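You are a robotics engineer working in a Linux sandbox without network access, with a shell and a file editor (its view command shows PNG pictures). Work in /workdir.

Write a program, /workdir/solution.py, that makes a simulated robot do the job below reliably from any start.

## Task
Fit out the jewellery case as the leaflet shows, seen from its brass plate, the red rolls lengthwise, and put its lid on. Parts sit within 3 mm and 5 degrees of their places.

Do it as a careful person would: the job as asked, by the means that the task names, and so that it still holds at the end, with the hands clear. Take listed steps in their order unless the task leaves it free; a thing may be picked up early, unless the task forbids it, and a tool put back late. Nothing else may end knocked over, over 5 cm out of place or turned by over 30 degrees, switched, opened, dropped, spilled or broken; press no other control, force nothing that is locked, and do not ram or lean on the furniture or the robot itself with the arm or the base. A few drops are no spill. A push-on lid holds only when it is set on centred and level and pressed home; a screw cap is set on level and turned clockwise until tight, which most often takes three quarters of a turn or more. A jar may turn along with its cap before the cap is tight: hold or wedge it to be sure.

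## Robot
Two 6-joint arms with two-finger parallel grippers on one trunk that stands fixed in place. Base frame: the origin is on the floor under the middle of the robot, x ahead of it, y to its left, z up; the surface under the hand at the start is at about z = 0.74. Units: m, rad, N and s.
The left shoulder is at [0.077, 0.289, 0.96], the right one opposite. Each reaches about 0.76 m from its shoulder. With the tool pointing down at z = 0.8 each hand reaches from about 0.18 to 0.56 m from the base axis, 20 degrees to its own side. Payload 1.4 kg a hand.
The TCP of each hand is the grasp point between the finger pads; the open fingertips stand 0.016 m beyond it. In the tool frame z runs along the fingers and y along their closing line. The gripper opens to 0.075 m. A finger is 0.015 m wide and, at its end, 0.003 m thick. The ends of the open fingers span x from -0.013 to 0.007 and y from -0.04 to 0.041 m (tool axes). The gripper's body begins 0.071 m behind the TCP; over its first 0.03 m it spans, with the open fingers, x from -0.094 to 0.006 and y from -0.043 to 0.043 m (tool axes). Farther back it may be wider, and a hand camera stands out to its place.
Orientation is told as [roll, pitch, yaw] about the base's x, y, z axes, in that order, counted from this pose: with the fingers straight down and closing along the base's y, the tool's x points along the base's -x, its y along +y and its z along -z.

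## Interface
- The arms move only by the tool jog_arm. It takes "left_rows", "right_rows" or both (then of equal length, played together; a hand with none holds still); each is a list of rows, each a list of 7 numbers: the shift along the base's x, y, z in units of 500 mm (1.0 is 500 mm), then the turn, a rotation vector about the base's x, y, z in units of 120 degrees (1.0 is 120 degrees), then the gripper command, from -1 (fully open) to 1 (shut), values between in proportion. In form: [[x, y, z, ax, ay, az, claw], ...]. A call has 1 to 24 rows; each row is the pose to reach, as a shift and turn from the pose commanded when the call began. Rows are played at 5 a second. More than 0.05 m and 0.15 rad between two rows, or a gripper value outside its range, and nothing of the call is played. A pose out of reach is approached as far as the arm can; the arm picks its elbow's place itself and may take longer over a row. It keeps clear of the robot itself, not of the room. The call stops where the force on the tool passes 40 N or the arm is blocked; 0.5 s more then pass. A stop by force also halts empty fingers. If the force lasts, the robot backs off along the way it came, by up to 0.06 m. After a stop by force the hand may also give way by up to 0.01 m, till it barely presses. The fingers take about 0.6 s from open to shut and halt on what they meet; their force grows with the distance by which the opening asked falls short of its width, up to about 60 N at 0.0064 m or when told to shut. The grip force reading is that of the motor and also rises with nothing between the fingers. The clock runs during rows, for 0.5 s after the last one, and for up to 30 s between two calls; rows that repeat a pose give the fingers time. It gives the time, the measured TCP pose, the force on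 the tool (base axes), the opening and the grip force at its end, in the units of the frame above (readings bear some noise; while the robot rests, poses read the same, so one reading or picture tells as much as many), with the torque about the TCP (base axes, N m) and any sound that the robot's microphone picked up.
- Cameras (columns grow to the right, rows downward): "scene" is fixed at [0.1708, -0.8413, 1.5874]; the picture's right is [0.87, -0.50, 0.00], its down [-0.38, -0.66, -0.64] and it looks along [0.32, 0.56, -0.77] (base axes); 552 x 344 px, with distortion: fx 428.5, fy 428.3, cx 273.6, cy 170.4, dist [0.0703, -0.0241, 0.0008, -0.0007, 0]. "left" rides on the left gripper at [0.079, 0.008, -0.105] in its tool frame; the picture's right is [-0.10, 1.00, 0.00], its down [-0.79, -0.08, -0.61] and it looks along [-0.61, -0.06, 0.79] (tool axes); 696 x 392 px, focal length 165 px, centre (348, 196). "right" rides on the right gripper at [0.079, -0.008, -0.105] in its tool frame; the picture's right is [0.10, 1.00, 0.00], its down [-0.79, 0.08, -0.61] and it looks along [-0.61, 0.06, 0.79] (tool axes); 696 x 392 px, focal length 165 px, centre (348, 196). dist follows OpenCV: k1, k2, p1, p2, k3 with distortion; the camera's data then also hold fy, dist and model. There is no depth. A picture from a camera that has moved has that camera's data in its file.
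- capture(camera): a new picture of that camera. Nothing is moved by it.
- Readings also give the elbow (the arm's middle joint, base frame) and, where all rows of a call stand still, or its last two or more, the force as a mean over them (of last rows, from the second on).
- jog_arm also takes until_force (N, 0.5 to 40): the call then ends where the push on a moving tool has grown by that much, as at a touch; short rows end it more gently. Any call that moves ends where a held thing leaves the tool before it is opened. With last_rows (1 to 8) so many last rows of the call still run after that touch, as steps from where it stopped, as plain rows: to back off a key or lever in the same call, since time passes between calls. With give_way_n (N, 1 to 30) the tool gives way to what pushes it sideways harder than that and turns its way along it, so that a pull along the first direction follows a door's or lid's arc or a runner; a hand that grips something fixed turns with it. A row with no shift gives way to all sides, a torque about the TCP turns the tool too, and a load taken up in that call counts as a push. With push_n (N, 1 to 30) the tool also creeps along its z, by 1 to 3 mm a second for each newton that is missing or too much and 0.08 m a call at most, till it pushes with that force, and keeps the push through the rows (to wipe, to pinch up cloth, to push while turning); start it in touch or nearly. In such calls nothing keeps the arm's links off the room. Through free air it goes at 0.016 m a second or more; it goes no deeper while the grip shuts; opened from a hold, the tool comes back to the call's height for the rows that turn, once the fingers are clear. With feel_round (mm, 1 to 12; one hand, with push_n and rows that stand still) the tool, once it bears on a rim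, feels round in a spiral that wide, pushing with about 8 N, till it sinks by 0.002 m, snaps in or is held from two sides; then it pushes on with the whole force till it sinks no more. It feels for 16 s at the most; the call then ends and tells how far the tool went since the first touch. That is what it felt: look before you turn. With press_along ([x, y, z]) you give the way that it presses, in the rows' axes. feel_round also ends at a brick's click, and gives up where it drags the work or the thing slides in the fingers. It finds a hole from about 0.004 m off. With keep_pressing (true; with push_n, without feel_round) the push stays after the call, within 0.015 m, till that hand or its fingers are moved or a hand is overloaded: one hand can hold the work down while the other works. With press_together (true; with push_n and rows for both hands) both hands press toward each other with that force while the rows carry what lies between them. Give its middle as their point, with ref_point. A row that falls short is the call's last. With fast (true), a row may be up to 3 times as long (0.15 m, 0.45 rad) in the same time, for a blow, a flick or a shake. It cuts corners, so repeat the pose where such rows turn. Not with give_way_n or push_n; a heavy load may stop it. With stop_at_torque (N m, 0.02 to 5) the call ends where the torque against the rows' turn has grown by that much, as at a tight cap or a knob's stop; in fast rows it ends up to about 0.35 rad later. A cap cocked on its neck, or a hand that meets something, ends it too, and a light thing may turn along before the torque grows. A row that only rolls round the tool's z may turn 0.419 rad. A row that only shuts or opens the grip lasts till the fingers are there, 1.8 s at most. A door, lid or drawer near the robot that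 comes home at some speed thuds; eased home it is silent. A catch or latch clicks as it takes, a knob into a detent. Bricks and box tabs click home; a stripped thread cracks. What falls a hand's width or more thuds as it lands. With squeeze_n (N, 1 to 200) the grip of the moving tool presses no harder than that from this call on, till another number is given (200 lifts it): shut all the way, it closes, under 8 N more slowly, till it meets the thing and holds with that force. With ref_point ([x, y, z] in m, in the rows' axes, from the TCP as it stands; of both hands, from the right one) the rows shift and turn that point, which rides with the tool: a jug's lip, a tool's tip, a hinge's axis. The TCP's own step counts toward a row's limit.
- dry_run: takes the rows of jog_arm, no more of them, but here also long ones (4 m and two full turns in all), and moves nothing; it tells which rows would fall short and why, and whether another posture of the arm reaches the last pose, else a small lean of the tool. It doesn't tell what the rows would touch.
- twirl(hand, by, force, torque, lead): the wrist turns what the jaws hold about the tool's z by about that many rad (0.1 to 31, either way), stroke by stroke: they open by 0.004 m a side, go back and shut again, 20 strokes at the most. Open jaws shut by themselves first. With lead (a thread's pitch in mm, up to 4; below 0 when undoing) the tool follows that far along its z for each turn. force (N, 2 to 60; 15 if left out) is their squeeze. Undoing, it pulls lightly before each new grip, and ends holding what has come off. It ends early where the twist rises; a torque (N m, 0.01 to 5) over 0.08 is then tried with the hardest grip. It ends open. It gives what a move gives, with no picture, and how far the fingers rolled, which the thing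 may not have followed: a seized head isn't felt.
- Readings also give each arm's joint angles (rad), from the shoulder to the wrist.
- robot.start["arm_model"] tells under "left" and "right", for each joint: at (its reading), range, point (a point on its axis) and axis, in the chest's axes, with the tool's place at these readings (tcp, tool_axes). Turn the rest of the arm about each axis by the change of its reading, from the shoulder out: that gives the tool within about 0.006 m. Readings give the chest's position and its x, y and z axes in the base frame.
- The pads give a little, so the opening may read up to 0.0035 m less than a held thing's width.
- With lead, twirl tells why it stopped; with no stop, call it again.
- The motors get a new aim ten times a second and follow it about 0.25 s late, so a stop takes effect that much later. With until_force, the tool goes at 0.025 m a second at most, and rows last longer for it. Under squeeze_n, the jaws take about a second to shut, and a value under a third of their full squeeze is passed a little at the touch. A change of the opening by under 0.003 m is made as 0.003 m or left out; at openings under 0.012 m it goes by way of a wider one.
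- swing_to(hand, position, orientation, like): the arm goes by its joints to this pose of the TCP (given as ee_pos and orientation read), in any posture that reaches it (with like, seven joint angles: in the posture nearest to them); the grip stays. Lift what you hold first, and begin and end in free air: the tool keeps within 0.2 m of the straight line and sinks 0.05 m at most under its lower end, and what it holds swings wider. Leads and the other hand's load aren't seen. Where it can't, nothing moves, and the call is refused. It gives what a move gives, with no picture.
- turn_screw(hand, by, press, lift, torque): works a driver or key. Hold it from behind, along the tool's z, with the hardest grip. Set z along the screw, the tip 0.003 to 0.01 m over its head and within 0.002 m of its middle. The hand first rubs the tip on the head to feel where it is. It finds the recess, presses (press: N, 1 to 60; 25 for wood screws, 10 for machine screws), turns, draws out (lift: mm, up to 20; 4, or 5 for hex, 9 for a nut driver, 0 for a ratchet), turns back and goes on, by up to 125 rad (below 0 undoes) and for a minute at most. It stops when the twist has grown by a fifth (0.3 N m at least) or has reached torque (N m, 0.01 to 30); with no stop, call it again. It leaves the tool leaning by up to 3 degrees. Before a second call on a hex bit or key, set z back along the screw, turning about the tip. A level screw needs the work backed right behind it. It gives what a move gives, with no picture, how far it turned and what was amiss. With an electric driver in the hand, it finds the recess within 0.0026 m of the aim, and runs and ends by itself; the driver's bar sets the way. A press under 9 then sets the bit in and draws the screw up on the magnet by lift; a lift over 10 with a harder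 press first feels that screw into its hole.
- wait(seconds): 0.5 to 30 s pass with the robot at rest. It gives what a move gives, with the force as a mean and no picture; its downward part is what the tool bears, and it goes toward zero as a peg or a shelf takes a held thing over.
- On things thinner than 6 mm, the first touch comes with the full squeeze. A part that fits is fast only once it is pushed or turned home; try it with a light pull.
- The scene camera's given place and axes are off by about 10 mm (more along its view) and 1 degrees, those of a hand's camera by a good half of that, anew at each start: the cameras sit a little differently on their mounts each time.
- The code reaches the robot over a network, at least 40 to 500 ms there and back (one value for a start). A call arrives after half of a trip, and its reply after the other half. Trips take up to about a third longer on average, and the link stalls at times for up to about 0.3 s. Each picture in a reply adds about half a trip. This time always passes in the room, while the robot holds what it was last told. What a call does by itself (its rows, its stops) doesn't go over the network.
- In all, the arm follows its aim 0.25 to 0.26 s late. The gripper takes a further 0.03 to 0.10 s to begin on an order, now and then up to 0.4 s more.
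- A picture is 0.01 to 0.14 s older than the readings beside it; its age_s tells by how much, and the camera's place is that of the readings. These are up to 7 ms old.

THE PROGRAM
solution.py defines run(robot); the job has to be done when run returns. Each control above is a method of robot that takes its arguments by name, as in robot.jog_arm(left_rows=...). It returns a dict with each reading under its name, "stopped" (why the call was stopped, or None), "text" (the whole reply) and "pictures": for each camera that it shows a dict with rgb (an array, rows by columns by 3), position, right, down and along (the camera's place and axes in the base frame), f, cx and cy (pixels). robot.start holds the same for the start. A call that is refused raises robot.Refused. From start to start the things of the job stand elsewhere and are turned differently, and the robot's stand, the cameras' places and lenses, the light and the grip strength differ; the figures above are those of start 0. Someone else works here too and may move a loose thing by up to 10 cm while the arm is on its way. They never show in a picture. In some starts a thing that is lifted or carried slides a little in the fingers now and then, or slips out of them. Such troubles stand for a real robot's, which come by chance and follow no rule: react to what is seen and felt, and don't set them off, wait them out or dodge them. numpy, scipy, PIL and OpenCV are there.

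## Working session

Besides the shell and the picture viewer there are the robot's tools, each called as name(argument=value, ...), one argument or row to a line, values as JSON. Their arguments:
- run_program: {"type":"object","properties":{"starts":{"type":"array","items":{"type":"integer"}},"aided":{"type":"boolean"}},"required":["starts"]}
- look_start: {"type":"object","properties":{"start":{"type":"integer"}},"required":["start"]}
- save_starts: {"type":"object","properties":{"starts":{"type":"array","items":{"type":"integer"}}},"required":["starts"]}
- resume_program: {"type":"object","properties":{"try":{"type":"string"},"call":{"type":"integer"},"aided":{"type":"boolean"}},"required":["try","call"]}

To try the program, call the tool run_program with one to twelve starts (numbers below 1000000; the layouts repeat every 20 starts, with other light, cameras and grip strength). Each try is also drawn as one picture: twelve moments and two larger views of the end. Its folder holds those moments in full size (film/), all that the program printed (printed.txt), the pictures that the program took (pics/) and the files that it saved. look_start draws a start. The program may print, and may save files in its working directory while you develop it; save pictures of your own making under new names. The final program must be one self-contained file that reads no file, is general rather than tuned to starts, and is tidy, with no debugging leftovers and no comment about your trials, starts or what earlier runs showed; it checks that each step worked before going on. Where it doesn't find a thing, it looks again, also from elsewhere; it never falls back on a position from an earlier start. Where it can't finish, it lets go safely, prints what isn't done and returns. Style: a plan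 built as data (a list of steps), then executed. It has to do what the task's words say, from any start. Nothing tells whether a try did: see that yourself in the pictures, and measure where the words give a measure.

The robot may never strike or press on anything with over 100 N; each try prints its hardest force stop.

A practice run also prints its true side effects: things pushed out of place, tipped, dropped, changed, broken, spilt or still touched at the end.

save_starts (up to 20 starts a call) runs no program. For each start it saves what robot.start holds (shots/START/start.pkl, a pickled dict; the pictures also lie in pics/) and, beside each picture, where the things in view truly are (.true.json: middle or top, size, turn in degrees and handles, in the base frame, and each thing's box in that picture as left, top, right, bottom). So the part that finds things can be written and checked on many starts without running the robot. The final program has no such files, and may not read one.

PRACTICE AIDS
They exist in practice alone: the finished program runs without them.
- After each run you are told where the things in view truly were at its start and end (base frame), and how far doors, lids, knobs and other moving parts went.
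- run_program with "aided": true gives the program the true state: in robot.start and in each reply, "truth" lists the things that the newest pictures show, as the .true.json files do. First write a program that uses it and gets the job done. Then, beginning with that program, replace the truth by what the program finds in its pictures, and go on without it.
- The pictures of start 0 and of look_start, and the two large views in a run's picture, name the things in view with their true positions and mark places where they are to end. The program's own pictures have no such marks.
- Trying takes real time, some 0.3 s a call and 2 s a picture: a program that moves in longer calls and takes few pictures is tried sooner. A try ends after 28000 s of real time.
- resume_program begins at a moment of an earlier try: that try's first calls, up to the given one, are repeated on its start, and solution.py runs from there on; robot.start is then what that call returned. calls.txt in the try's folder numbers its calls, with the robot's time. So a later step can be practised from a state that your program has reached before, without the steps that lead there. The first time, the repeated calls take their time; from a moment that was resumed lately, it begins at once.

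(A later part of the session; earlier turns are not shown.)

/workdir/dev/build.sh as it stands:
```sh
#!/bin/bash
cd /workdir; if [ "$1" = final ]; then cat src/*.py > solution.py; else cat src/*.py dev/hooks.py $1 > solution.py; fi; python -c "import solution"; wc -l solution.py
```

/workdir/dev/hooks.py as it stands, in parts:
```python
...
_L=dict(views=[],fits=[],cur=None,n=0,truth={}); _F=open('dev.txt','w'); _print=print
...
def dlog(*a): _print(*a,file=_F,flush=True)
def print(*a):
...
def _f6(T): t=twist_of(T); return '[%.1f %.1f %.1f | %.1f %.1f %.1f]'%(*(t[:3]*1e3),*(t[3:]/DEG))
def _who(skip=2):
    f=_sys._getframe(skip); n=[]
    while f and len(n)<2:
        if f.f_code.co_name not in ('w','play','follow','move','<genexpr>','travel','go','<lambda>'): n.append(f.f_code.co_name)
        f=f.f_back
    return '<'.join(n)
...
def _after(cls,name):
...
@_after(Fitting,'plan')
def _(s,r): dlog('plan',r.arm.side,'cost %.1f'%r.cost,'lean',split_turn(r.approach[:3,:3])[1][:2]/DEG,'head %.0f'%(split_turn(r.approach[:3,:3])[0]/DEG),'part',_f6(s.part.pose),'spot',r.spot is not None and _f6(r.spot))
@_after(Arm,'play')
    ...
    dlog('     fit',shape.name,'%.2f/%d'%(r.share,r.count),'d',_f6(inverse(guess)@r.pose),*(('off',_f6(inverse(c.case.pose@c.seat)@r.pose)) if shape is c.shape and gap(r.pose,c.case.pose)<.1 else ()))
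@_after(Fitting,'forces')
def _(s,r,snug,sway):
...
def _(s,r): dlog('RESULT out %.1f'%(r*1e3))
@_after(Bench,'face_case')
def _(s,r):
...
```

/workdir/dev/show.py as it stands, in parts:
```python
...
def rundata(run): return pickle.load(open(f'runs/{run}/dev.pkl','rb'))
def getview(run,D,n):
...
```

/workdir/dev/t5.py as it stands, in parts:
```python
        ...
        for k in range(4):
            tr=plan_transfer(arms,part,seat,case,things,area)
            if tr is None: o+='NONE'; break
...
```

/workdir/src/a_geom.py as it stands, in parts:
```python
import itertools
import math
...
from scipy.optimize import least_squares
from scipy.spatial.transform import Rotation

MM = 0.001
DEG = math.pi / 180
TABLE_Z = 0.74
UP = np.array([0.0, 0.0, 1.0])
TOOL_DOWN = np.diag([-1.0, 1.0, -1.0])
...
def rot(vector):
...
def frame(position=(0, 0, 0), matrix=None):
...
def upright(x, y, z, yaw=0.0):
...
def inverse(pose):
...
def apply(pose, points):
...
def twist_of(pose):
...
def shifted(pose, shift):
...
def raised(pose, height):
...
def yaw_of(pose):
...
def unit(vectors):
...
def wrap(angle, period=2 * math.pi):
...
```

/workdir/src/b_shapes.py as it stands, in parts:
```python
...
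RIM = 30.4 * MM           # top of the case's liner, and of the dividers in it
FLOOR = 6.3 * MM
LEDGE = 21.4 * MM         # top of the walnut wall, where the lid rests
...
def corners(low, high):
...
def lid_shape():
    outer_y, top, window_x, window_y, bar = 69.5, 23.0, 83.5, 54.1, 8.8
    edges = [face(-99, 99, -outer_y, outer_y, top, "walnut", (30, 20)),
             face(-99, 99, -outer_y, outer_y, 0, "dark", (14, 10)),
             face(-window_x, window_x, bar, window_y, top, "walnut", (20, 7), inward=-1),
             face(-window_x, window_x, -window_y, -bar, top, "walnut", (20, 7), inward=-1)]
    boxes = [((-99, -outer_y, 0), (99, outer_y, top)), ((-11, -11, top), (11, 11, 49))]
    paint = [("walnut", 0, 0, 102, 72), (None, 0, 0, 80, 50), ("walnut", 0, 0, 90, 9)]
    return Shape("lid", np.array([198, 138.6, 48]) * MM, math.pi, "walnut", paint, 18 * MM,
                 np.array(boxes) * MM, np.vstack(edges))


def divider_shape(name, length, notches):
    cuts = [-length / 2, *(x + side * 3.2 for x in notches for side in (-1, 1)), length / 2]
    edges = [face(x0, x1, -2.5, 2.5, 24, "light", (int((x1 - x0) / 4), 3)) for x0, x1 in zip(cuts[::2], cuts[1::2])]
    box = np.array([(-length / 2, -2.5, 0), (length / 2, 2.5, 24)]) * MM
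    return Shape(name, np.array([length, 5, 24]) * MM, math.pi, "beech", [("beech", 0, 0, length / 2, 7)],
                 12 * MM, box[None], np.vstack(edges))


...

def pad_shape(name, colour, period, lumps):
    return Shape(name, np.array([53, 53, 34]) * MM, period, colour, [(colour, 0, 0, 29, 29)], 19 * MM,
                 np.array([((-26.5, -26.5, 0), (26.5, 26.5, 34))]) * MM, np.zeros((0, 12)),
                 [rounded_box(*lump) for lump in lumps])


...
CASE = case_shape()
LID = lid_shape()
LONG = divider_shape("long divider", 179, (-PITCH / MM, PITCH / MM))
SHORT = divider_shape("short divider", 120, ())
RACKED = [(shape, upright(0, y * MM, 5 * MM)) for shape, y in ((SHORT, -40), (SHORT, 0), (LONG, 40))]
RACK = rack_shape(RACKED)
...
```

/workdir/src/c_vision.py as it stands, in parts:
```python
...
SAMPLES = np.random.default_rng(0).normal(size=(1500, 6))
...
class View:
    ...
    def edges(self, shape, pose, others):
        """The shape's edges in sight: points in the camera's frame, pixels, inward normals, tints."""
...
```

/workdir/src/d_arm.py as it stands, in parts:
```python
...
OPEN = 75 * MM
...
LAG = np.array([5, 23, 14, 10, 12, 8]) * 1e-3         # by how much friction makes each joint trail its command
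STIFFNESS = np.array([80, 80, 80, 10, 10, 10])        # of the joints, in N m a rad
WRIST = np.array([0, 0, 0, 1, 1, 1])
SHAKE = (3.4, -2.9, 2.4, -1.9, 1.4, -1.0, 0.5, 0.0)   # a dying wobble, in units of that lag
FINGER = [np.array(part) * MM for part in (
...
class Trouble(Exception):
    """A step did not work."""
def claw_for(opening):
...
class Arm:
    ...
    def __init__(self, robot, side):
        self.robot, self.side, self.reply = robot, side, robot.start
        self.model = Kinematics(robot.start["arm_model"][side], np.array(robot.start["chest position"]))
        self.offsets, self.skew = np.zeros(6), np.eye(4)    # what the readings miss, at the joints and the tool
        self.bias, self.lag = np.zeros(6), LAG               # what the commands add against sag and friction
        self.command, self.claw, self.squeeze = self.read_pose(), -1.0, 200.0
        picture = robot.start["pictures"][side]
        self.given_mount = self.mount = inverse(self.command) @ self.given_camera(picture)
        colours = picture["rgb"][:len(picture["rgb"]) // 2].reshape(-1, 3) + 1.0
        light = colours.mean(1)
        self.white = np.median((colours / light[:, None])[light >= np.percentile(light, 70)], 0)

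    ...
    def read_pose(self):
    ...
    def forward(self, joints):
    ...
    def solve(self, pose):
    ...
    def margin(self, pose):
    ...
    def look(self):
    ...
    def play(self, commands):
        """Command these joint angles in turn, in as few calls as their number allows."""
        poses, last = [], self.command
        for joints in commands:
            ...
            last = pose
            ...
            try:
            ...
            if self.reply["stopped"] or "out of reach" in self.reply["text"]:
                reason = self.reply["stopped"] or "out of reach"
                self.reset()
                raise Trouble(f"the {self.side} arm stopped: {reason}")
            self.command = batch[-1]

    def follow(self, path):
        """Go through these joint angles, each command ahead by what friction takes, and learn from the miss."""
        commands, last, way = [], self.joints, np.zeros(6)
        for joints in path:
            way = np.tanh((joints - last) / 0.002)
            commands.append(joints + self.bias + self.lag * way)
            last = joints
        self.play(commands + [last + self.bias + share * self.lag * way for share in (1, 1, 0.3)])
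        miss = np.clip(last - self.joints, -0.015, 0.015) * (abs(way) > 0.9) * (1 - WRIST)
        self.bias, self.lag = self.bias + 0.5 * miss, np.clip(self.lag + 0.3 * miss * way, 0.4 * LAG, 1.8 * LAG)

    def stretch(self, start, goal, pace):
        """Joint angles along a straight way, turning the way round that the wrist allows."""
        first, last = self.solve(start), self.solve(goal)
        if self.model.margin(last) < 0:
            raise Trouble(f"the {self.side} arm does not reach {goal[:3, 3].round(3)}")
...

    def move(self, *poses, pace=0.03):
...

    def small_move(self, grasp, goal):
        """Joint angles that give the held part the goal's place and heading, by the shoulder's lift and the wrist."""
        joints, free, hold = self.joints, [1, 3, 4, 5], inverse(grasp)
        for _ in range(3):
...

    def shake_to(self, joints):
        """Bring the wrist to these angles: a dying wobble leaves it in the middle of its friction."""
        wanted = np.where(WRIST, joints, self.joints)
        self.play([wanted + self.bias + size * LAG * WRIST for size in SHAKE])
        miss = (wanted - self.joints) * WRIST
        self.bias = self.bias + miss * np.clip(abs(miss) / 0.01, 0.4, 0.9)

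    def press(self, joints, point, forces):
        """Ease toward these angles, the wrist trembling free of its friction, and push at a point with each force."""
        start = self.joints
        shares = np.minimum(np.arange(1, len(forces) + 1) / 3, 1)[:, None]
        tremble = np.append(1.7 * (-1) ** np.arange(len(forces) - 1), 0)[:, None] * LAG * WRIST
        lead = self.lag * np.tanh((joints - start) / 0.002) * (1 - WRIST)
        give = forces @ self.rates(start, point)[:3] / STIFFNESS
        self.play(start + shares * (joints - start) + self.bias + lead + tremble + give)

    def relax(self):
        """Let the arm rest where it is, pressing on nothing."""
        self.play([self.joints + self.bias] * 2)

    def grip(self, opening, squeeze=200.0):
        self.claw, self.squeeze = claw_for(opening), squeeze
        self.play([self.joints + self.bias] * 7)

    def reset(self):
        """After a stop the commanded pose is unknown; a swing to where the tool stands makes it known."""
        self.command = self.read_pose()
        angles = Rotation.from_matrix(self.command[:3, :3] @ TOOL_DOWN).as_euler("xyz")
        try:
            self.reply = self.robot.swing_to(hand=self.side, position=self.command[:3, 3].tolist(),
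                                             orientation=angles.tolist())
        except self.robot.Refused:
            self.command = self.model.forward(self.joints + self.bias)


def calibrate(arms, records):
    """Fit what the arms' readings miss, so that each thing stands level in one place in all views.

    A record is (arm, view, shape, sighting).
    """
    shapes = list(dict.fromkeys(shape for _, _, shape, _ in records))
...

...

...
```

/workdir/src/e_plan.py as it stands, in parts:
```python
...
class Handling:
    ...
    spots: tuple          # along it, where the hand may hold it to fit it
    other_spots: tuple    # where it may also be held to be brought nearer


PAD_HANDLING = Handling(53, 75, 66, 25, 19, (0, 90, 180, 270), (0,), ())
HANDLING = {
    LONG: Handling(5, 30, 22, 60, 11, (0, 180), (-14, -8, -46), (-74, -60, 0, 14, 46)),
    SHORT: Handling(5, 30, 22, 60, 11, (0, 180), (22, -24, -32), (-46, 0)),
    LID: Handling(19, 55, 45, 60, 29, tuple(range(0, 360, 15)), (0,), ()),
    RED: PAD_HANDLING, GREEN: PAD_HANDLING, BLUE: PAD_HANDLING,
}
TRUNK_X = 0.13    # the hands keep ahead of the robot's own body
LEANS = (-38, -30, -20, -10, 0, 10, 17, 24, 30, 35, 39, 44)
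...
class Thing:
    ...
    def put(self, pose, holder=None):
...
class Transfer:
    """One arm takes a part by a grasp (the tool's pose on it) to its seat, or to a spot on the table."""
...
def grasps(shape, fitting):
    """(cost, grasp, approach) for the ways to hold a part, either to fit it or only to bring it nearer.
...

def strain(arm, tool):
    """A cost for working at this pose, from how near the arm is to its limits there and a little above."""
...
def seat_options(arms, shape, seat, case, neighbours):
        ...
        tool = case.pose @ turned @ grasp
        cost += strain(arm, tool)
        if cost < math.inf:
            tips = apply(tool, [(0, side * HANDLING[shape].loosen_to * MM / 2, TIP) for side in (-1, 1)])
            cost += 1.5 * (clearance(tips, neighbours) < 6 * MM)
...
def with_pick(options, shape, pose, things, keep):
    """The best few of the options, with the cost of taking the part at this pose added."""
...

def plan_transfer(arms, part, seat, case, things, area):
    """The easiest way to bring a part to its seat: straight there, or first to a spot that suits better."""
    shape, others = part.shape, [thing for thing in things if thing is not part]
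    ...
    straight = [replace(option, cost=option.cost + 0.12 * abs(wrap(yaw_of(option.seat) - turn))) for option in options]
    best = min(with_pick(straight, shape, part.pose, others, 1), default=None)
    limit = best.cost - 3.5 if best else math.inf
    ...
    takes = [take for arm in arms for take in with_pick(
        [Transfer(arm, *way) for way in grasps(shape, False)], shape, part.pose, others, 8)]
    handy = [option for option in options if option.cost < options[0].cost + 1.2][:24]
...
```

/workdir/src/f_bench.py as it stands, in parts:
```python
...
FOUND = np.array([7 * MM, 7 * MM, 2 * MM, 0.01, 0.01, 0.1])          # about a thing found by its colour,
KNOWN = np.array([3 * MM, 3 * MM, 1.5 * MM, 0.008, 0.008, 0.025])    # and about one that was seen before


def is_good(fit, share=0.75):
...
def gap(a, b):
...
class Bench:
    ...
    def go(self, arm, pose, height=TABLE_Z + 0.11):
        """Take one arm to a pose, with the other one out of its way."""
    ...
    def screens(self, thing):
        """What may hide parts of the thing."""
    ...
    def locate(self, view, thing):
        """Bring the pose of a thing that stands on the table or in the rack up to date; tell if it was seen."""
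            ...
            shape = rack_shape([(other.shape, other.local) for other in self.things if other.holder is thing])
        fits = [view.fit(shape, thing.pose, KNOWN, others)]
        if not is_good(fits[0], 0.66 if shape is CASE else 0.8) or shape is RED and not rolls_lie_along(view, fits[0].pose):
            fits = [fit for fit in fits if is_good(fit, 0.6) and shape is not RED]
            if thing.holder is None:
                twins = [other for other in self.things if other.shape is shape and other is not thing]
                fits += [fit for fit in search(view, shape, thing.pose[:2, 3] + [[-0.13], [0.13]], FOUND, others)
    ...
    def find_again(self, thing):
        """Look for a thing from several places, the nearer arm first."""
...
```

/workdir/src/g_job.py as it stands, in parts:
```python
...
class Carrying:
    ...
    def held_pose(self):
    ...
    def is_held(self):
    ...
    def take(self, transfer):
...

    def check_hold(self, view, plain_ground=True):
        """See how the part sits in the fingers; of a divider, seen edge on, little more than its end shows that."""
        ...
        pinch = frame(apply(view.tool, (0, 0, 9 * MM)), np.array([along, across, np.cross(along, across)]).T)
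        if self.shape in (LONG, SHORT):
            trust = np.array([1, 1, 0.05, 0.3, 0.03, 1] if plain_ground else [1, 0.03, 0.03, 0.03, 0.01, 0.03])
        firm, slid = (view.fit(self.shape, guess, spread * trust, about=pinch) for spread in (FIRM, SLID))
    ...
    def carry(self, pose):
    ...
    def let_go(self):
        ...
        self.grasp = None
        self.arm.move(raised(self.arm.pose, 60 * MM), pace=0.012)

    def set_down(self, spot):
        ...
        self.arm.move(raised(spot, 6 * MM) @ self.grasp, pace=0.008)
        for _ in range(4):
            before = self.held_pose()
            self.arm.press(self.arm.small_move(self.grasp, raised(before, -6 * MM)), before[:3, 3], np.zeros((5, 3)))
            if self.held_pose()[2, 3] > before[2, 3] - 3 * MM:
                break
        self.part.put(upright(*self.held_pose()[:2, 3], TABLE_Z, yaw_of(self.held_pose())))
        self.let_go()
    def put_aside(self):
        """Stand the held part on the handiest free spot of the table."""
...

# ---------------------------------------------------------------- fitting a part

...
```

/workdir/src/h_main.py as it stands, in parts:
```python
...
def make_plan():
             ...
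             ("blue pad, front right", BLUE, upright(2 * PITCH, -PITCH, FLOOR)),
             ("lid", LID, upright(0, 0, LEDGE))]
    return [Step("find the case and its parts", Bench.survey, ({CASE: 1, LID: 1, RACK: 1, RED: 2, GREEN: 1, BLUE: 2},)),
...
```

```bash
cd /workdir; python - <<'E'
p='src/b_shapes.py'; s=open(p).read()
s=s.replace('''    boxes = [((-99, -outer_y, 0), (99, outer_y, top)), ((-11, -11, top), (11, 11, 49))]
''','''    boxes = [((-99, -outer_y, 0), (99, -window_y, top)), ((-99, window_y, 0), (99, outer_y, top)),
             ((-99, -outer_y, 0), (-window_x, outer_y, top)), ((window_x, -outer_y, 0), (99, outer_y, top)),
             ((-99, -bar, 15), (99, bar, top)), ((-11, -11, top), (11, 11, 49))]
''')
s=s.replace('(int((x1 - x0) / 4), 3))','(int((x1 - x0) / 4), 4))')
s=s.replace('''def pad_shape(''','''def cross_edges(shape):
    """The shape with only those edges that run across it."""
    return replace(shape, edges=shape.edges[abs(shape.edges[:, 4]) > 0.5])


def pad_shape(''')
open(p,'w').write(s)

p='src/d_arm.py'; s=open(p).read()
s=s.replace('''        self.command, self.claw, self.squeeze = self.read_pose(), -1.0, 200.0
''','''        self.command, self.claw, self.squeeze = self.read_pose(), -1.0, 200.0
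        self.commanded_joints = self.joints
''')
s=s.replace('''                reason = self.reply["stopped"] or "out of reach"
                self.reset()
                raise Trouble(f"the {self.side} arm stopped: {reason}")
            self.command = batch[-1]
''','''                reason = self.reply["stopped"] or "out of reach"
                self.reset()
                raise Trouble(f"the {self.side} arm's move ended early: {reason}")
            self.command, self.commanded_joints = batch[-1], commands[-1]
''')
a=s.index('    def follow(self'); b=s.index('    def stretch(self')
s=s[:a]+'''    def follow(self, path):
        """Go through these joint angles, with each command ahead by what friction takes."""
        steps = np.diff([self.joints, *path], axis=0)
        leads = self.lag * np.tanh(steps / 0.002)
        self.play(self.bias + np.vstack([path + leads, path[-1] + np.outer((1, 1, 0.3), leads[-1])]))
        if abs(steps[-1]).max() < 0.06:
            self.learn(path[-1], np.sign(steps[-1]) * (abs(steps[-1]) > 0.003) * (1 - WRIST))

    def learn(self, wanted, ways):
        """Correct sag and friction by what the joints that went slowly those ways have missed."""
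        miss = np.clip(wanted - self.joints, -0.015, 0.015) * abs(ways)
        self.bias = np.where(ways, np.clip(self.bias + 0.4 * miss, -0.75 * LAG, 0.75 * LAG), self.bias)
        self.lag = np.clip(self.lag + 0.3 * miss * ways, 0.5 * LAG, 1.6 * LAG)

'''+s[b:]
s=s.replace('''    def small_move(self, grasp, goal):''','''    def small_move(self, grasp, goal, start=None):''')
s=s.replace('''        joints, free, hold = self.joints, [1, 3, 4, 5], inverse(grasp)''','''        joints, free, hold = self.joints if start is None else start, [1, 3, 4, 5], inverse(grasp)''')
a=s.index('    def shake_to(self'); b=s.index('def calibrate(arms')
s=s[:a]+'''    def shake_to(self, joints):
        """Bring the wrist to these angles: a dying wobble leaves it in the middle of its friction."""
        self.play([np.where(WRIST, joints + self.bias + size * LAG, self.commanded_joints) for size in SHAKE])
        miss = (joints - self.joints) * WRIST
        self.bias = np.clip(self.bias + miss * np.clip(abs(miss) / 0.012, 0.3, 0.9), -0.06, 0.06)

    def nod(self, point, rise):
        """Raise or lower a point that rides with the tool by the shoulder alone; return the share of the way made."""
        start = self.joints
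        turn = SHOULDER * rise / self.rates(start, point)[2, 1]
        self.play([np.where(SHOULDER, start + share * turn + self.bias + self.lag * np.sign(turn), self.commanded_joints)
                   for share in (0.4, 1, 1)])
        made = (self.joints - start)[1] / turn[1]
        if made > 0.75 or rise > 0:
            self.learn(start + turn, np.sign(turn))
        return made

    def dip(self, point, depth):
        """Lower a point by a light step; tell whether it is still free."""
        return self.nod(point, -depth) > 0.65 or self.nod(point, -max(depth, 4 * MM)) > 0.35

    def press(self, joints, point, forces):
        """Ease toward these angles, the wrist trembling free of its friction, and push at a point with each force."""
        start = self.joints
        shares = np.minimum(np.arange(1, len(forces) + 1) / 3, 1)[:, None]
        tremble = np.append(1.7 * (-1) ** np.arange(len(forces) - 1), 0)[:, None] * LAG * WRIST
        lead = self.lag * np.tanh((joints - start) / 0.002) * (1 - WRIST)
        give = forces @ self.rates(start, point)[:3] / STIFFNESS
        self.play(start + shares * (joints - start) + self.bias + lead + tremble + give)

    def relax(self):
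        """Let the arm rest where it is, pressing on nothing."""
        self.play([self.joints + self.bias] * 2)

    def grip(self, opening, squeeze=200.0):
        self.claw, self.squeeze = claw_for(opening), squeeze
        self.play([self.joints + self.bias] * 7)

    def rise(self, height):
        """Go straight up by that much, or as far as the arm reaches."""
        poses = [raised(self.pose, share * height) for share in (1, 0.7, 0.4)]
        for pose in [pose for pose in poses if self.margin(pose) > 0.02][:1]:
            self.move(pose, pace=0.01)

    def reset(self):
        """Make the commanded pose known again after a move that has ended early."""
        self.command, self.commanded_joints = self.read_pose(), self.joints
        if not self.reply["stopped"]:
            angles = Rotation.from_matrix(self.command[:3, :3] @ TOOL_DOWN).as_euler("xyz")
            with contextlib.suppress(self.robot.Refused):
                self.reply = self.robot.swing_to(hand=self.side, position=self.command[:3, 3].tolist(),
                                                 orientation=angles.tolist())


'''+s[b:]
s=s.replace('''WRIST = np.array([0, 0, 0, 1, 1, 1])
''','''SHOULDER = np.array([0, 1, 0, 0, 0, 0])
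WRIST = np.array([0, 0, 0, 1, 1, 1])
''')
open(p,'w').write(s)
p='src/a_geom.py'; s=open(p).read()
s=s.replace('import itertools','import contextlib\nimport itertools').replace('from scipy.spatial.transform import Rotation\n','from scipy.spatial.transform import Rotation\nfrom scipy.special import expit\n')
open(p,'w').write(s)

p='src/e_plan.py'; s=open(p).read()
s=s.replace('TRUNK_X = 0.13 ','TRUNK_X = 0.172 ')
s=s.replace('''    other_spots: tuple    # where it may also be held to be brought nearer
''','''    other_spots: tuple    # where it may also be held to be brought nearer
    slant: tuple          # along its x and y, so that one corner leads the way into the seat
    aside: tuple          # of its place toward that corner, while that dips in
''')
s=s.replace('(0, 90, 180, 270), (0,), ())','(0, 90, 180, 270), (0,), (), (7, 7), (-3, -3))')
s=s.replace('(-74, -60, 0, 14, 46))','(-74, -60, 0, 14, 46), (1.8, 0), (0, 0))').replace('(-46, 0))','(-46, 0), (2.6, 0), (0, 0))').replace('15)), (0,), ())','15)), (0,), (), (2, 2.8), (2.2, 2.2))')
s=s.replace('''def strain(arm, tool):''','''def leading_corner(shape, seat, grasp):
    """The signs of x and y of the corner that goes in first: a pad's toward the case's middle, else the camera's."""
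    toward = apply(inverse(seat), (1 * MM, 0, 0)) if shape.lumps else apply(grasp, (0.08, 0.001, -0.1))
    return np.where(toward[:2] < 0, -1.0, 1.0)


def slanted(shape, corner, height, share=1.0):
    """A part's pose over its seat, with a share of its slant and its leading corner at that height."""
    slant = np.array(HANDLING[shape].slant) * corner * share * DEG
    turn = rot((-slant[1], slant[0], 0))
    return frame(UP * (height - turn[2, :2] @ (corner * shape.size[:2] / 2)), turn)


def strain(arm, tool):''')
s=s.replace('''        cost += strain(arm, tool)
        if cost < math.inf:
            tips''','''        cost += strain(arm, tool) / 2
        if cost < math.inf:
            entering = slanted(shape, leading_corner(shape, turned, grasp), 5 * MM, 1.3)
            cost += strain(arm, case.pose @ turned @ entering @ grasp) / 2
        if cost < math.inf:
            tips''')
s=s.replace('''def plan_transfer(arms, part, seat, case, things, area):
    """The easiest way to bring a part to its seat: straight there, or first to a spot that suits better."""''','''def shunning(options, failed):
    """The options, dearer where they are like a transfer that has failed."""
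    return [replace(option, cost=option.cost + 2 * sum(
        bad.arm is option.arm and abs(bad.grasp - option.grasp).max() < 0.2 for bad in failed)) for option in options]


def plan_transfer(arms, part, seat, case, things, area, failed):
    """The easiest way to bring a part to its seat: straight there, or first to a spot that suits better."""''')
s=s.replace('with_pick(straight, shape','with_pick(shunning(straight, failed), shape')
s=s.replace('''        [Transfer(arm, *way) for way in grasps(shape, False)], shape''','''        shunning([Transfer(arm, *way) for way in grasps(shape, False)], failed), shape''')
open(p,'w').write(s)

p='src/f_bench.py'; s=open(p).read()
s=s.replace('''KNOWN = np.array([3 * MM, 3 * MM, 1.5 * MM, 0.008, 0.008, 0.025])    # and about one that was seen before
''','''KNOWN = np.array([3 * MM, 3 * MM, 2 * MM, 0.008, 0.008, 0.025])      # about one that was seen before,
ENDWISE = np.array([5 * MM, 1e-5, 5 * MM, 1e-4, 1e-4, 1e-4])         # and about a divider whose long edges fit
''')
s=s.replace('''        fits = [view.fit(shape, thing.pose, KNOWN, others)]
''','''        fits = [view.fit(shape, thing.pose, KNOWN, others)]
        if shape.colour == "beech":
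            fits.append(view.fit(shape, view.fit(cross_edges(shape), fits[0].pose, ENDWISE, others).pose, KNOWN / 3, others))
            fits = [max(fits, key=weight_of)]
''')
open(p,'w').write(s)

p='src/g_job.py'; s=open(p).read()
s=s[:s.index('# ---------------------------------------------------------------- fitting a part')]
s=s.replace('def check_hold(self, view, plain_ground=True):','def check_hold(self, view):')
s=s.replace('''            trust = np.array([1, 1, 0.05, 0.3, 0.03, 1] if plain_ground else [1, 0.03, 0.03, 0.03, 0.01, 0.03])''','''            trust = np.array([1, 1, 0.05, 0.3, 0.03, 1])''')
s=s.replace('''        if self.shape in (LONG, SHORT):''','''        if self.shape in DIVIDERS:''')
s=s.replace('''        self.arm.move(raised(self.arm.pose, 60 * MM), pace=0.012)
''','''        self.arm.rise(60 * MM)
''')
a=s.index('        for _ in range(4):\n            before = self.held_pose()'); b=s.index('        self.part.put(upright(*self.held_pose()')
s=s[:a]+'''        for _ in range(4):
            if not self.arm.dip(self.held_pose()[:3, 3], 5 * MM):
                break
'''+s[b:]
s+='''# ---------------------------------------------------------------- feeling for the slots

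STEP = 5.0    # mm by which a part is lowered at a time
PLAY = 0.7    # mm to each side of a divider in its slots


class Feel:
    """Weighted guesses at how a held divider really stands to its seat, judged by where it has caught.

    A gate is a point of its underside that gets below some height only within the play on one side. Lengths in mm.
    """

    def __init__(self, shape):
        half, rim, ledge = shape.size[0] / 2 / MM, (RIM - FLOOR) / MM, (LEDGE - FLOOR) / MM
        gates = [(end * half, 0, side, rim) for end in (-1, 1) for side in (-1, 1)]
        gates += [(end * half, end, 0, ledge) for end in (-1, 1)] + [(end * half, 0, 0, 0) for end in (-1, 1)]
        if shape is SHORT:
            gates += [gate for side in (-1, 1) for gate in ((0, 0, side, rim), (0, side, 0, rim / 2))]
        self.along, way_x, way_y, self.heights = np.array(gates).T
        self.levers = np.array([way_x, way_y, way_y * self.along])
        self.sided = self.heights > 0
        self.random = np.random.default_rng(0)
        errors = self.random.standard_t(3, (20000, 5)) * (0.8, 0.5, 0.004, 1.3, 0.012)
        crossing = self.random.uniform(-PLAY, PLAY, (len(errors), 2)) @ self.levers[:2] * (self.along == 0)
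        self.outs, self.ups = errors[:, :3] @ self.levers + crossing, errors[:, 3:4] + errors[:, 4:] * self.along
        self.weights = np.full(len(errors), 1 / len(errors))

    def gaps(self, offset):
        """For each guess and gate, by how much the divider misses it and how far above it it is."""
        moved = apply(offset, np.outer(self.along, (MM, 0, 0))) / MM
        out = (moved[:, 0] - self.along) * self.levers[0] + moved[:, 1] * self.levers[1] - PLAY
        return np.where(self.sided, out, 9) + self.outs, moved[:, 2] - self.heights + self.ups

    def learn(self, offset, caught, drift):
        out, high = self.gaps(offset)
        out = out + np.clip(high, -2, 0) * (drift @ self.levers[:2])
        odds = (1 - 0.9 * expit((out - 0.6) / 0.3) * expit((-high - 2.5) / 0.6) * (high > -STEP - 3)).prod(1)
        if caught:
            odds *= 0.005 + (expit(out / 0.2) * np.exp(-((high + 1) / 1.2) ** 2 / 2)).max(1)
        self.weights = self.weights * odds / (self.weights @ odds)

    def best_shift(self, offset, drift):
        """The shift in x, y and heading with which the next step down most likely passes."""
        drawn = self.random.choice(len(self.weights), 300, p=self.weights)
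        out, high = (values[drawn] for values in self.gaps(offset))
        out = out + np.clip(high, 0, STEP) * (drift @ self.levers[:2])
        urgency, shift = np.where(high < STEP + 1, 0.95, 0.2) * self.sided, np.zeros(3)
        for scale in (2.0, 0.7, 0.25):
            trials = shift + SAMPLES[:150, :3] * scale * (1, 1, 0.008)
            passing = (1 - urgency * expit((out + (trials @ self.levers)[:, None]) / 0.25)).prod(2).mean(1)
            shift = trials[passing.argmax()]
        return shift

    def chance_in(self, offset):
        """How likely the divider has passed all gates."""
        return self.weights @ (self.gaps(offset)[1][:, self.sided].max(1) < -3)


# ---------------------------------------------------------------- fitting a part

PUSH = 1.0    # N that hold a pad or the lid snug against its leading corner's stop
PERCHED = np.array([3 * MM, 3 * MM, 8 * MM, 0.12, 0.12, 0.05])       # doubts about a part that has been let go,
SLOTTED = np.array([2 * MM, 0.2 * MM, 6 * MM, 0.004, 0.06, 0.002])   # and about a divider that its slots guide


class Fitting(Carrying):
    """The work on one part, from wherever it lies to its seat. Heights are in mm over the seat."""

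    def __init__(self, bench, part, seat):
        super().__init__(bench, part)
        self.case, self.seat, self.rim = bench.case, seat, (RIM - seat[2, 3]) / MM
        self.corner, self.transfer, self.failed = np.ones(2), None, []

    def plan(self):
        bench = self.bench
        self.transfer = plan_transfer(bench.arms, self.part, self.seat, self.case, bench.things, bench.area, self.failed)
        if self.transfer is None:
            raise Trouble(f"no hand can bring the {self.shape.name} to its place")
        self.arm = self.transfer.arm

    def approach(self):
        """Hover over the part and look at it, anew if it has been moved meanwhile."""
        for _ in range(4):
            self.plan()
            expected = self.part.pose
            self.arm.claw = claw_for(OPEN)
            self.bench.go(self.arm, raised(expected @ self.transfer.approach, 55 * MM))
            if not self.bench.locate(self.arm.look(), self.part):
                self.bench.find_again(self.part)
            elif gap(expected, self.part.pose) < 15 * MM and abs(yaw_of(inverse(expected) @ self.part.pose)) < 0.15:
                return
        raise Trouble(f"the {self.shape.name} does not stay where it was seen")

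    @property
    def place(self):
        return self.case.pose @ self.seat

    def offset(self):
        """The held part's pose in its seat's frame."""
        return inverse(self.place) @ self.held_pose()

    def ends(self):
        """The leading and the trailing corner of the part's underside."""
        reach = np.append(self.corner * self.shape.size[:2] / 2, 0)
        return np.array([reach, -reach])

    def heights(self):
        return apply(self.offset(), self.ends())[:, 2] / MM

    def entering(self, height, aside=1.0, share=1.0):
        """The part's pose with its leading corner at that height."""
        shift = (*(self.corner * self.how.aside * aside * MM), 0)
        return self.place @ shifted(slanted(self.shape, self.corner, height * MM, share), shift)

    def sees_case(self):
        view = self.arm.look()
        self.part.put(self.held_pose())
        if self.shape not in DIVIDERS or not self.is_held():
            self.check_hold(view)
        return self.bench.locate(view, self.case)

    def hover(self):
        """Bring the part over its seat, wherever the case stands now."""
        back = -0.04 * unit((self.grasp @ self.arm.mount)[:3, 3] * (1, 1, 0))
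        for _ in range(3):
            above = self.entering(self.rim + 32)
            self.carry(above)
            if not self.sees_case():
                self.carry(raised(above @ frame(back), 0.04))
                if not self.sees_case():
                    raise Trouble("the case is not where it was")
            elif gap(above, self.entering(self.rim + 32)) < 10 * MM:
                return
        raise Trouble("the case does not stay where it was seen")

    def aim(self, goal, within, tries=3):
        """Give the part the goal's place and heading by the wrist alone, at the height that it has."""
        for _ in range(tries):
            now = self.held_pose()
            swing = abs(wrap(yaw_of(goal) - yaw_of(now))) * self.shape.size[0] / 2
            if math.hypot(gap(now, goal), swing) < within * MM:
                return
            self.arm.shake_to(self.arm.small_move(self.grasp, raised(goal, (now - goal)[2, 3])))

    def line_up(self, aside):
        """Come close over the rim, in a posture from which the shoulder and the wrist alone lead into the seat."""
        arm, above = self.arm, self.entering(self.rim + 13, aside)
        inside = arm.solve(self.entering(self.rim - 10, aside) @ self.grasp)
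        arm.move(arm.forward(arm.small_move(self.grasp, above, inside)), pace=0.008)
        self.aim(above, 1.5)
        self.sees_case()

    def feel_in(self):
        """Lower a divider step by step; where it catches, lift it and try the likeliest other spot."""
        arm, feel = self.arm, Feel(self.shape)
        for _ in range(22):
            rates = self.place[:3, :3].T @ arm.rates(arm.joints, self.held_pose()[:3, 3])[:3, 1]
            drift, offset = -rates[:2] / rates[2], self.offset()
            x, y, turn = feel.best_shift(offset, drift)
            self.aim(self.place @ shifted(offset @ upright(0, 0, 0, turn), (x * MM, y * MM, 0)), 0.55, 2)
            aimed = arm.joints
            caught = not arm.dip(self.held_pose()[:3, 3], STEP * MM)
            landed = inverse(self.place) @ arm.forward(np.where(SHOULDER, arm.joints, aimed)) @ inverse(self.grasp)
            feel.learn(landed, caught, drift)
            if feel.chance_in(landed) > 0.8 and (caught or self.heights()[0] < 1.5):
                return True
            if caught and arm.nod(self.held_pose()[:3, 3], 3.5 * MM) < 0.55:
                arm.nod(self.held_pose()[:3, 3], 2 * MM)
        return False

    def tip_in(self, aside):
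        """Dip the leading corner in, push it snug, and level the part out on its way down."""
        arm, hook = self.arm, self.rim - 5.5
        home, safe = (-1, 5) if self.shape is LID else (8, 20)
        for _ in range(8):
            depth = self.heights()[0] - hook
            if depth < 1:
                break
            self.aim(self.entering(hook, aside), 1.0 if depth < 12 else 3.0, 2)
            if not arm.dip(self.held_pose()[:3, 3], np.clip(depth, 2.5, 4 if depth < 12 else 7) * MM):
                break
        if self.heights()[0] > hook + 3:
            return False
        push = np.tile(self.place[:3, :2] @ (-np.sign(self.how.aside) * self.corner * PUSH), (9, 1))
        snug = self.entering(self.heights()[0], 0)
        arm.press(np.where(WRIST, arm.small_move(self.grasp, snug), arm.joints), snug[:3, 3], push)
        for share in (0.6, 0.3, 0, 0):
            goal = self.entering(home + share * (hook - home), 0, share)
            arm.press(arm.stretch(arm.pose, goal @ self.grasp, 1)[-1], goal[:3, 3], push * min(0.4 + 2 * share, 1))
            if (self.held_pose() - goal)[2, 3] > 7 * MM or self.heights().max() < home + 2.5:
                break
        return self.heights().max() < safe

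    def insert(self):
        self.seat = self.transfer.seat
        self.corner = leading_corner(self.shape, self.seat, self.transfer.grasp)
        for aside in (1.0, 1.5):
            self.hover()
            self.line_up(aside)
            if self.feel_in() if self.shape in DIVIDERS else self.tip_in(aside):
                self.part.put(self.place, self.case)
                return self.let_go()
            self.arm.relax()
            self.arm.rise(35 * MM)
        raise Trouble(f"the {self.shape.name} did not go in")

    def standing_out(self):
        """Look at the part, a divider from beside it; return how high its highest corner stands over its seat."""
        arm, thin = self.arm, self.shape in DIVIDERS
        arm.claw = claw_for(OPEN)
        poses = [shifted(arm.pose, side * thin * self.place[:3, 1]) for side in (-0.08, 0.08)]
        arm.move(max(poses, key=arm.margin), pace=0.02)
        view = arm.look()
        self.bench.locate(view, self.case)
        others = self.bench.screens(self.part)
        fits = [view.fit(self.shape, self.place, SLOTTED if thin else KNOWN, others)]
        if not is_good(fits[0], 0.85):
            fits += [view.fit(self.shape, raised(self.place, height * MM), SLOTTED if thin else PERCHED, others)
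                     for height in (6, 14, 24)]
        fit = max(fits, key=weight_of)
        self.part.put(fit.pose, self.case)
        tops = apply(inverse(self.place) @ fit.pose, corners((-0.5, -0.5, 0), (0.5, 0.5, 0)) * self.shape.size)
        return tops[:, 2].max() / MM if fit.share > 0.6 else math.inf

    def recover(self):
        """After a trouble, get the part onto the table or find out where it is."""
        if self.grasp is not None and self.is_held():
            self.put_aside()
        else:
            if self.grasp is not None:
                self.part.put(upright(*self.held_pose()[:2, 3], TABLE_Z, yaw_of(self.held_pose())))
            self.let_go()
            self.bench.find_again(self.part)

    def run(self):
        troubled = False
        for _ in range(8):
            try:
                if troubled:
                    self.recover()
                troubled = False
                self.approach()
                self.take(self.transfer)
                if self.transfer.spot is not None:
                    self.set_down(self.transfer.spot)
                    continue
                self.insert()
                if self.standing_out() < 5:
                    return self.part.put(self.place, self.case)
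                print(f"Trying again: the {self.shape.name} is not home")
            except Trouble as trouble:
                print("Trying again:", trouble)
                troubled = True
                self.failed += [self.transfer] if self.transfer else []
        raise Trouble(f"the {self.shape.name} could not be fitted")
'''
open(p,'w').write(s)
p='src/b_shapes.py'; s=open(p).read()
s=s.replace('RACKED = [','DIVIDERS = (LONG, SHORT)\nRACKED = [')
open(p,'w').write(s)
p='src/h_main.py'; s=open(p).read()
s=s.replace('upright(0, 0, LEDGE))','upright(0, 0, LEDGE + 1 * MM))')
open(p,'w').write(s)

p='dev/hooks.py'; s=open(p).read()
a=s.index("@_after(Fitting,'forces')"); b=s.index("@_after(Bench,'face_case')")
s=s[:a]+'''@_after(Feel,'learn')
def _(s,r,off,caught,drift):
    w=s.weights; _L['c']=_L.get('c','')+('X' if caught else '.')
    dlog(_L['n'],'  FEEL','CAUGHT' if caught else 'free',_f6(off),'err y-,y+,x',(w@s.outs)[[1,3,5]],'z',(w@s.ups)[[0,2]])
def _res(s,r,*a): dlog('RESULT',s.shape.name[:5],r,_L.pop('c',''),'h %.1f %.1f'%tuple(s.heights()))
_after(Fitting,'feel_in')(_res); _after(Fitting,'tip_in')(_res)
@_after(Fitting,'standing_out')
def _(s,r): dlog('RESULT out %.1f'%r)
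'''+s[b:]
s=s.replace("def _(s,r): dlog('plan',r.arm.side","def _(s,r): r=s.transfer; dlog('plan',r.arm.side")
s=s.replace("'follow','move',","'follow','move','dip',")
open(p,'w').write(s)
E
cat > dev/lidpress.py <<'E'
@_after(Fitting,'tip_in')
def _(s,r,*a):
    if r and s.shape is LID:
        s.arm.look(); s.arm.press(s.arm.joints,s.held_pose()[:3,3],np.outer([5,10,15,20,25,25,25,25],-UP)); s.arm.look(); s.arm.relax()
E
bash dev/build.sh dev/lidpress.py; sed -i 's/things,area)/things,area,[])/; s/, *area)/,area,[])/' dev/t5.py; cat dev/t5.py | head -20; cat > dev/t8.py <<'E'
from show import *
for run in ['010_start9','010_start8']:
    D=rundata(run); seen=set()
    for f in D['fits']:
        if f['name']=='case' and f['n'] not in seen and any(len(b)==2 and b[1][1][2]>0.045 for p,b in f['others']):
            seen.add(f['n'])
            if len(seen)>6: break
            v=getview(run,D,f['n']); r=v.fit(CASE,f['guess'],KNOWN,[(p,LID.boxes if len(b)==2 else b) for p,b in f['others']])
            t=twist_of(inverse(f['guess'])@r.pose); print(run,f['n'],'%.2f/%d'%(r.share,r.count),(t[:3]*1e3).round(1),(t[3:]/DEG).round(1))
E
python dev/t8.py
```

```text
1671 solution.py
from lib import *
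class R: pass
P=PITCH
SE=[(LONG,0,0,0),(SHORT,-P,0,90),(SHORT,P,0,90),(GREEN,0,P,0),(RED,-2*P,P,0),(RED,2*P,P,0),(BLUE,-2*P,-P,0),(BLUE,2*P,-P,0),(LID,0,0,0)]
for s in map(int,sys.argv[1:]):
    r=R(); r.start=pickle.load(open(f'shots/{s}/start.pkl','rb')); arms=[Arm(r,h) for h in('left','right')]
    things=[Thing(NAMES[t['name']] if 'rack' not in t['name'] else replace(RACK,boxes=RACK.boxes[:1]),tpose(t)) for t in layout(s) if t['name'] in NAMES]; case=[t for t in things if t.shape is CASE][0]
    xy=np.array([t.pose[:2,3] for t in things]); area=(xy.min(0)-0.02,np.array([case.pose[0,3]+0.06,xy[:,1].max()+0.03])); out=[]; t0=time.time()
    for sh,x,y,yaw in SE:
        seat=upright(x,y,LEDGE if sh is LID else FLOOR,yaw*DEG); c=[t for t in things if t.shape is sh and t.holder is None]
        if not c: out.append('?'); continue
        part=c[0]; o=''
        for k in range(4):
            tr=plan_transfer(arms,part,seat,case,things,area,[])
            if tr is None: o+='NONE'; break
            l=split_turn(tr.approach[:3,:3])[1]/DEG; o+=f"{tr.arm.side[0].upper()}{-l[1]:.0f}"+(f"r{l[0]:.0f}" if abs(l[0])>3 else '')+(f"({tr.cost:.0f})" if tr.cost>3.5 else '')
            if tr.spot is None: break
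            part.put(tr.spot)
        part.put(case.pose@seat,case); out.append(o)
    print(s,f'{time.time()-t0:.0f}s',*out,flush=True)
010_start9 463 0.63/33 [ 0.3 -3.9 -0.4] [ 0.1 -0.1 -0.1]
010_start9 465 0.94/47 [-0.6  0.5  1.2] [0.1 0.2 0. ]
010_start9 482 0.82/47 [-0.5  0.1  0.7] [ 0.5  0.1 -0.1]
010_start9 484 0.88/52 [-1.1  0.9  0.7] [0.2 0.3 0.3]
010_start9 502 0.49/43 [-0.8 -4.2  0.7] [-1.3 -0.2  0.3]
010_start9 504 0.90/46 [-0.9  0.6  1.4] [0.2 0.1 0.1]
010_start8 474 0.91/83 [-0.7  0.5 -1.6] [ 1.3 -0.4 -0.3]
010_start8 477 0.47/20 [ 0.2 -5.7  0.4] [0.3 0.  0.2]
010_start8 503 0.00/0 [0. 0. 0.] [0. 0. 0.]
010_start8 514 0.84/49 [0.2 3.6 0.6] [ 0.4  0.  -0.4]
010_start8 517 0.61/30 [-0.7 -4.3  0.7] [ 0.3 -0.5  0.1]
010_start8 540 0.83/10 [-0.   0.9  0. ] [-0.   0.  -0.1]
```

```bash
cd /workdir; ls; ls src dev runs; wc -l src/*.py; cat dev/build.sh; cat dev/lidpress.py
```

```text
dev
dev.txt
pics
runs
shots
solution.py
src
start0
v
dev:
base.py
base2.py
build.sh
casedims.py
caseviews.pkl
close.pkl
col.py
collect.py
data.py
feas.py
fingers.py
hooks.py
kcal.py
kin0.py
lens.py
lib.py
lidpress.py
mont.py
mounts.pkl
plot.py
probe_body.py
rep.py
seg.py
show.py
t1.py
t2.py
t3.py
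t4.py
t5.py
t6.py
t7.py
t8.py
vis0.py

runs:
002_start16
003_start9
004_start3
004_start9
005_start0
005_start12
005_start13
005_start14
005_start15
005_start17
005_start18
005_start19
005_start2
005_start3
005_start4
005_start7
006_start5
006_start8
007_start5
007_start8
008_start14
008_start9
009_start14
009_start9
010_start14
010_start5
010_start8
010_start9
011_start5

src:
a_geom.py
b_shapes.py
c_vision.py
d_arm.py
e_plan.py
f_bench.py
g_job.py
h_main.py
  146 src/a_geom.py
  155 src/b_shapes.py
  209 src/c_vision.py
  289 src/d_arm.py
  199 src/e_plan.py
  201 src/f_bench.py
  341 src/g_job.py
   42 src/h_main.py
 1582 total
#!/bin/bash
cd /workdir; if [ "$1" = final ]; then cat src/*.py > solution.py; else cat src/*.py dev/hooks.py $1 > solution.py; fi; python -c "import solution"; wc -l solution.py
@_after(Fitting,'tip_in')
def _(s,r,*a):
    if r and s.shape is LID:
        s.arm.look(); s.arm.press(s.arm.joints,s.held_pose()[:3,3],np.outer([5,10,15,20,25,25,25,25],-UP)); s.arm.look(); s.arm.relax()
```

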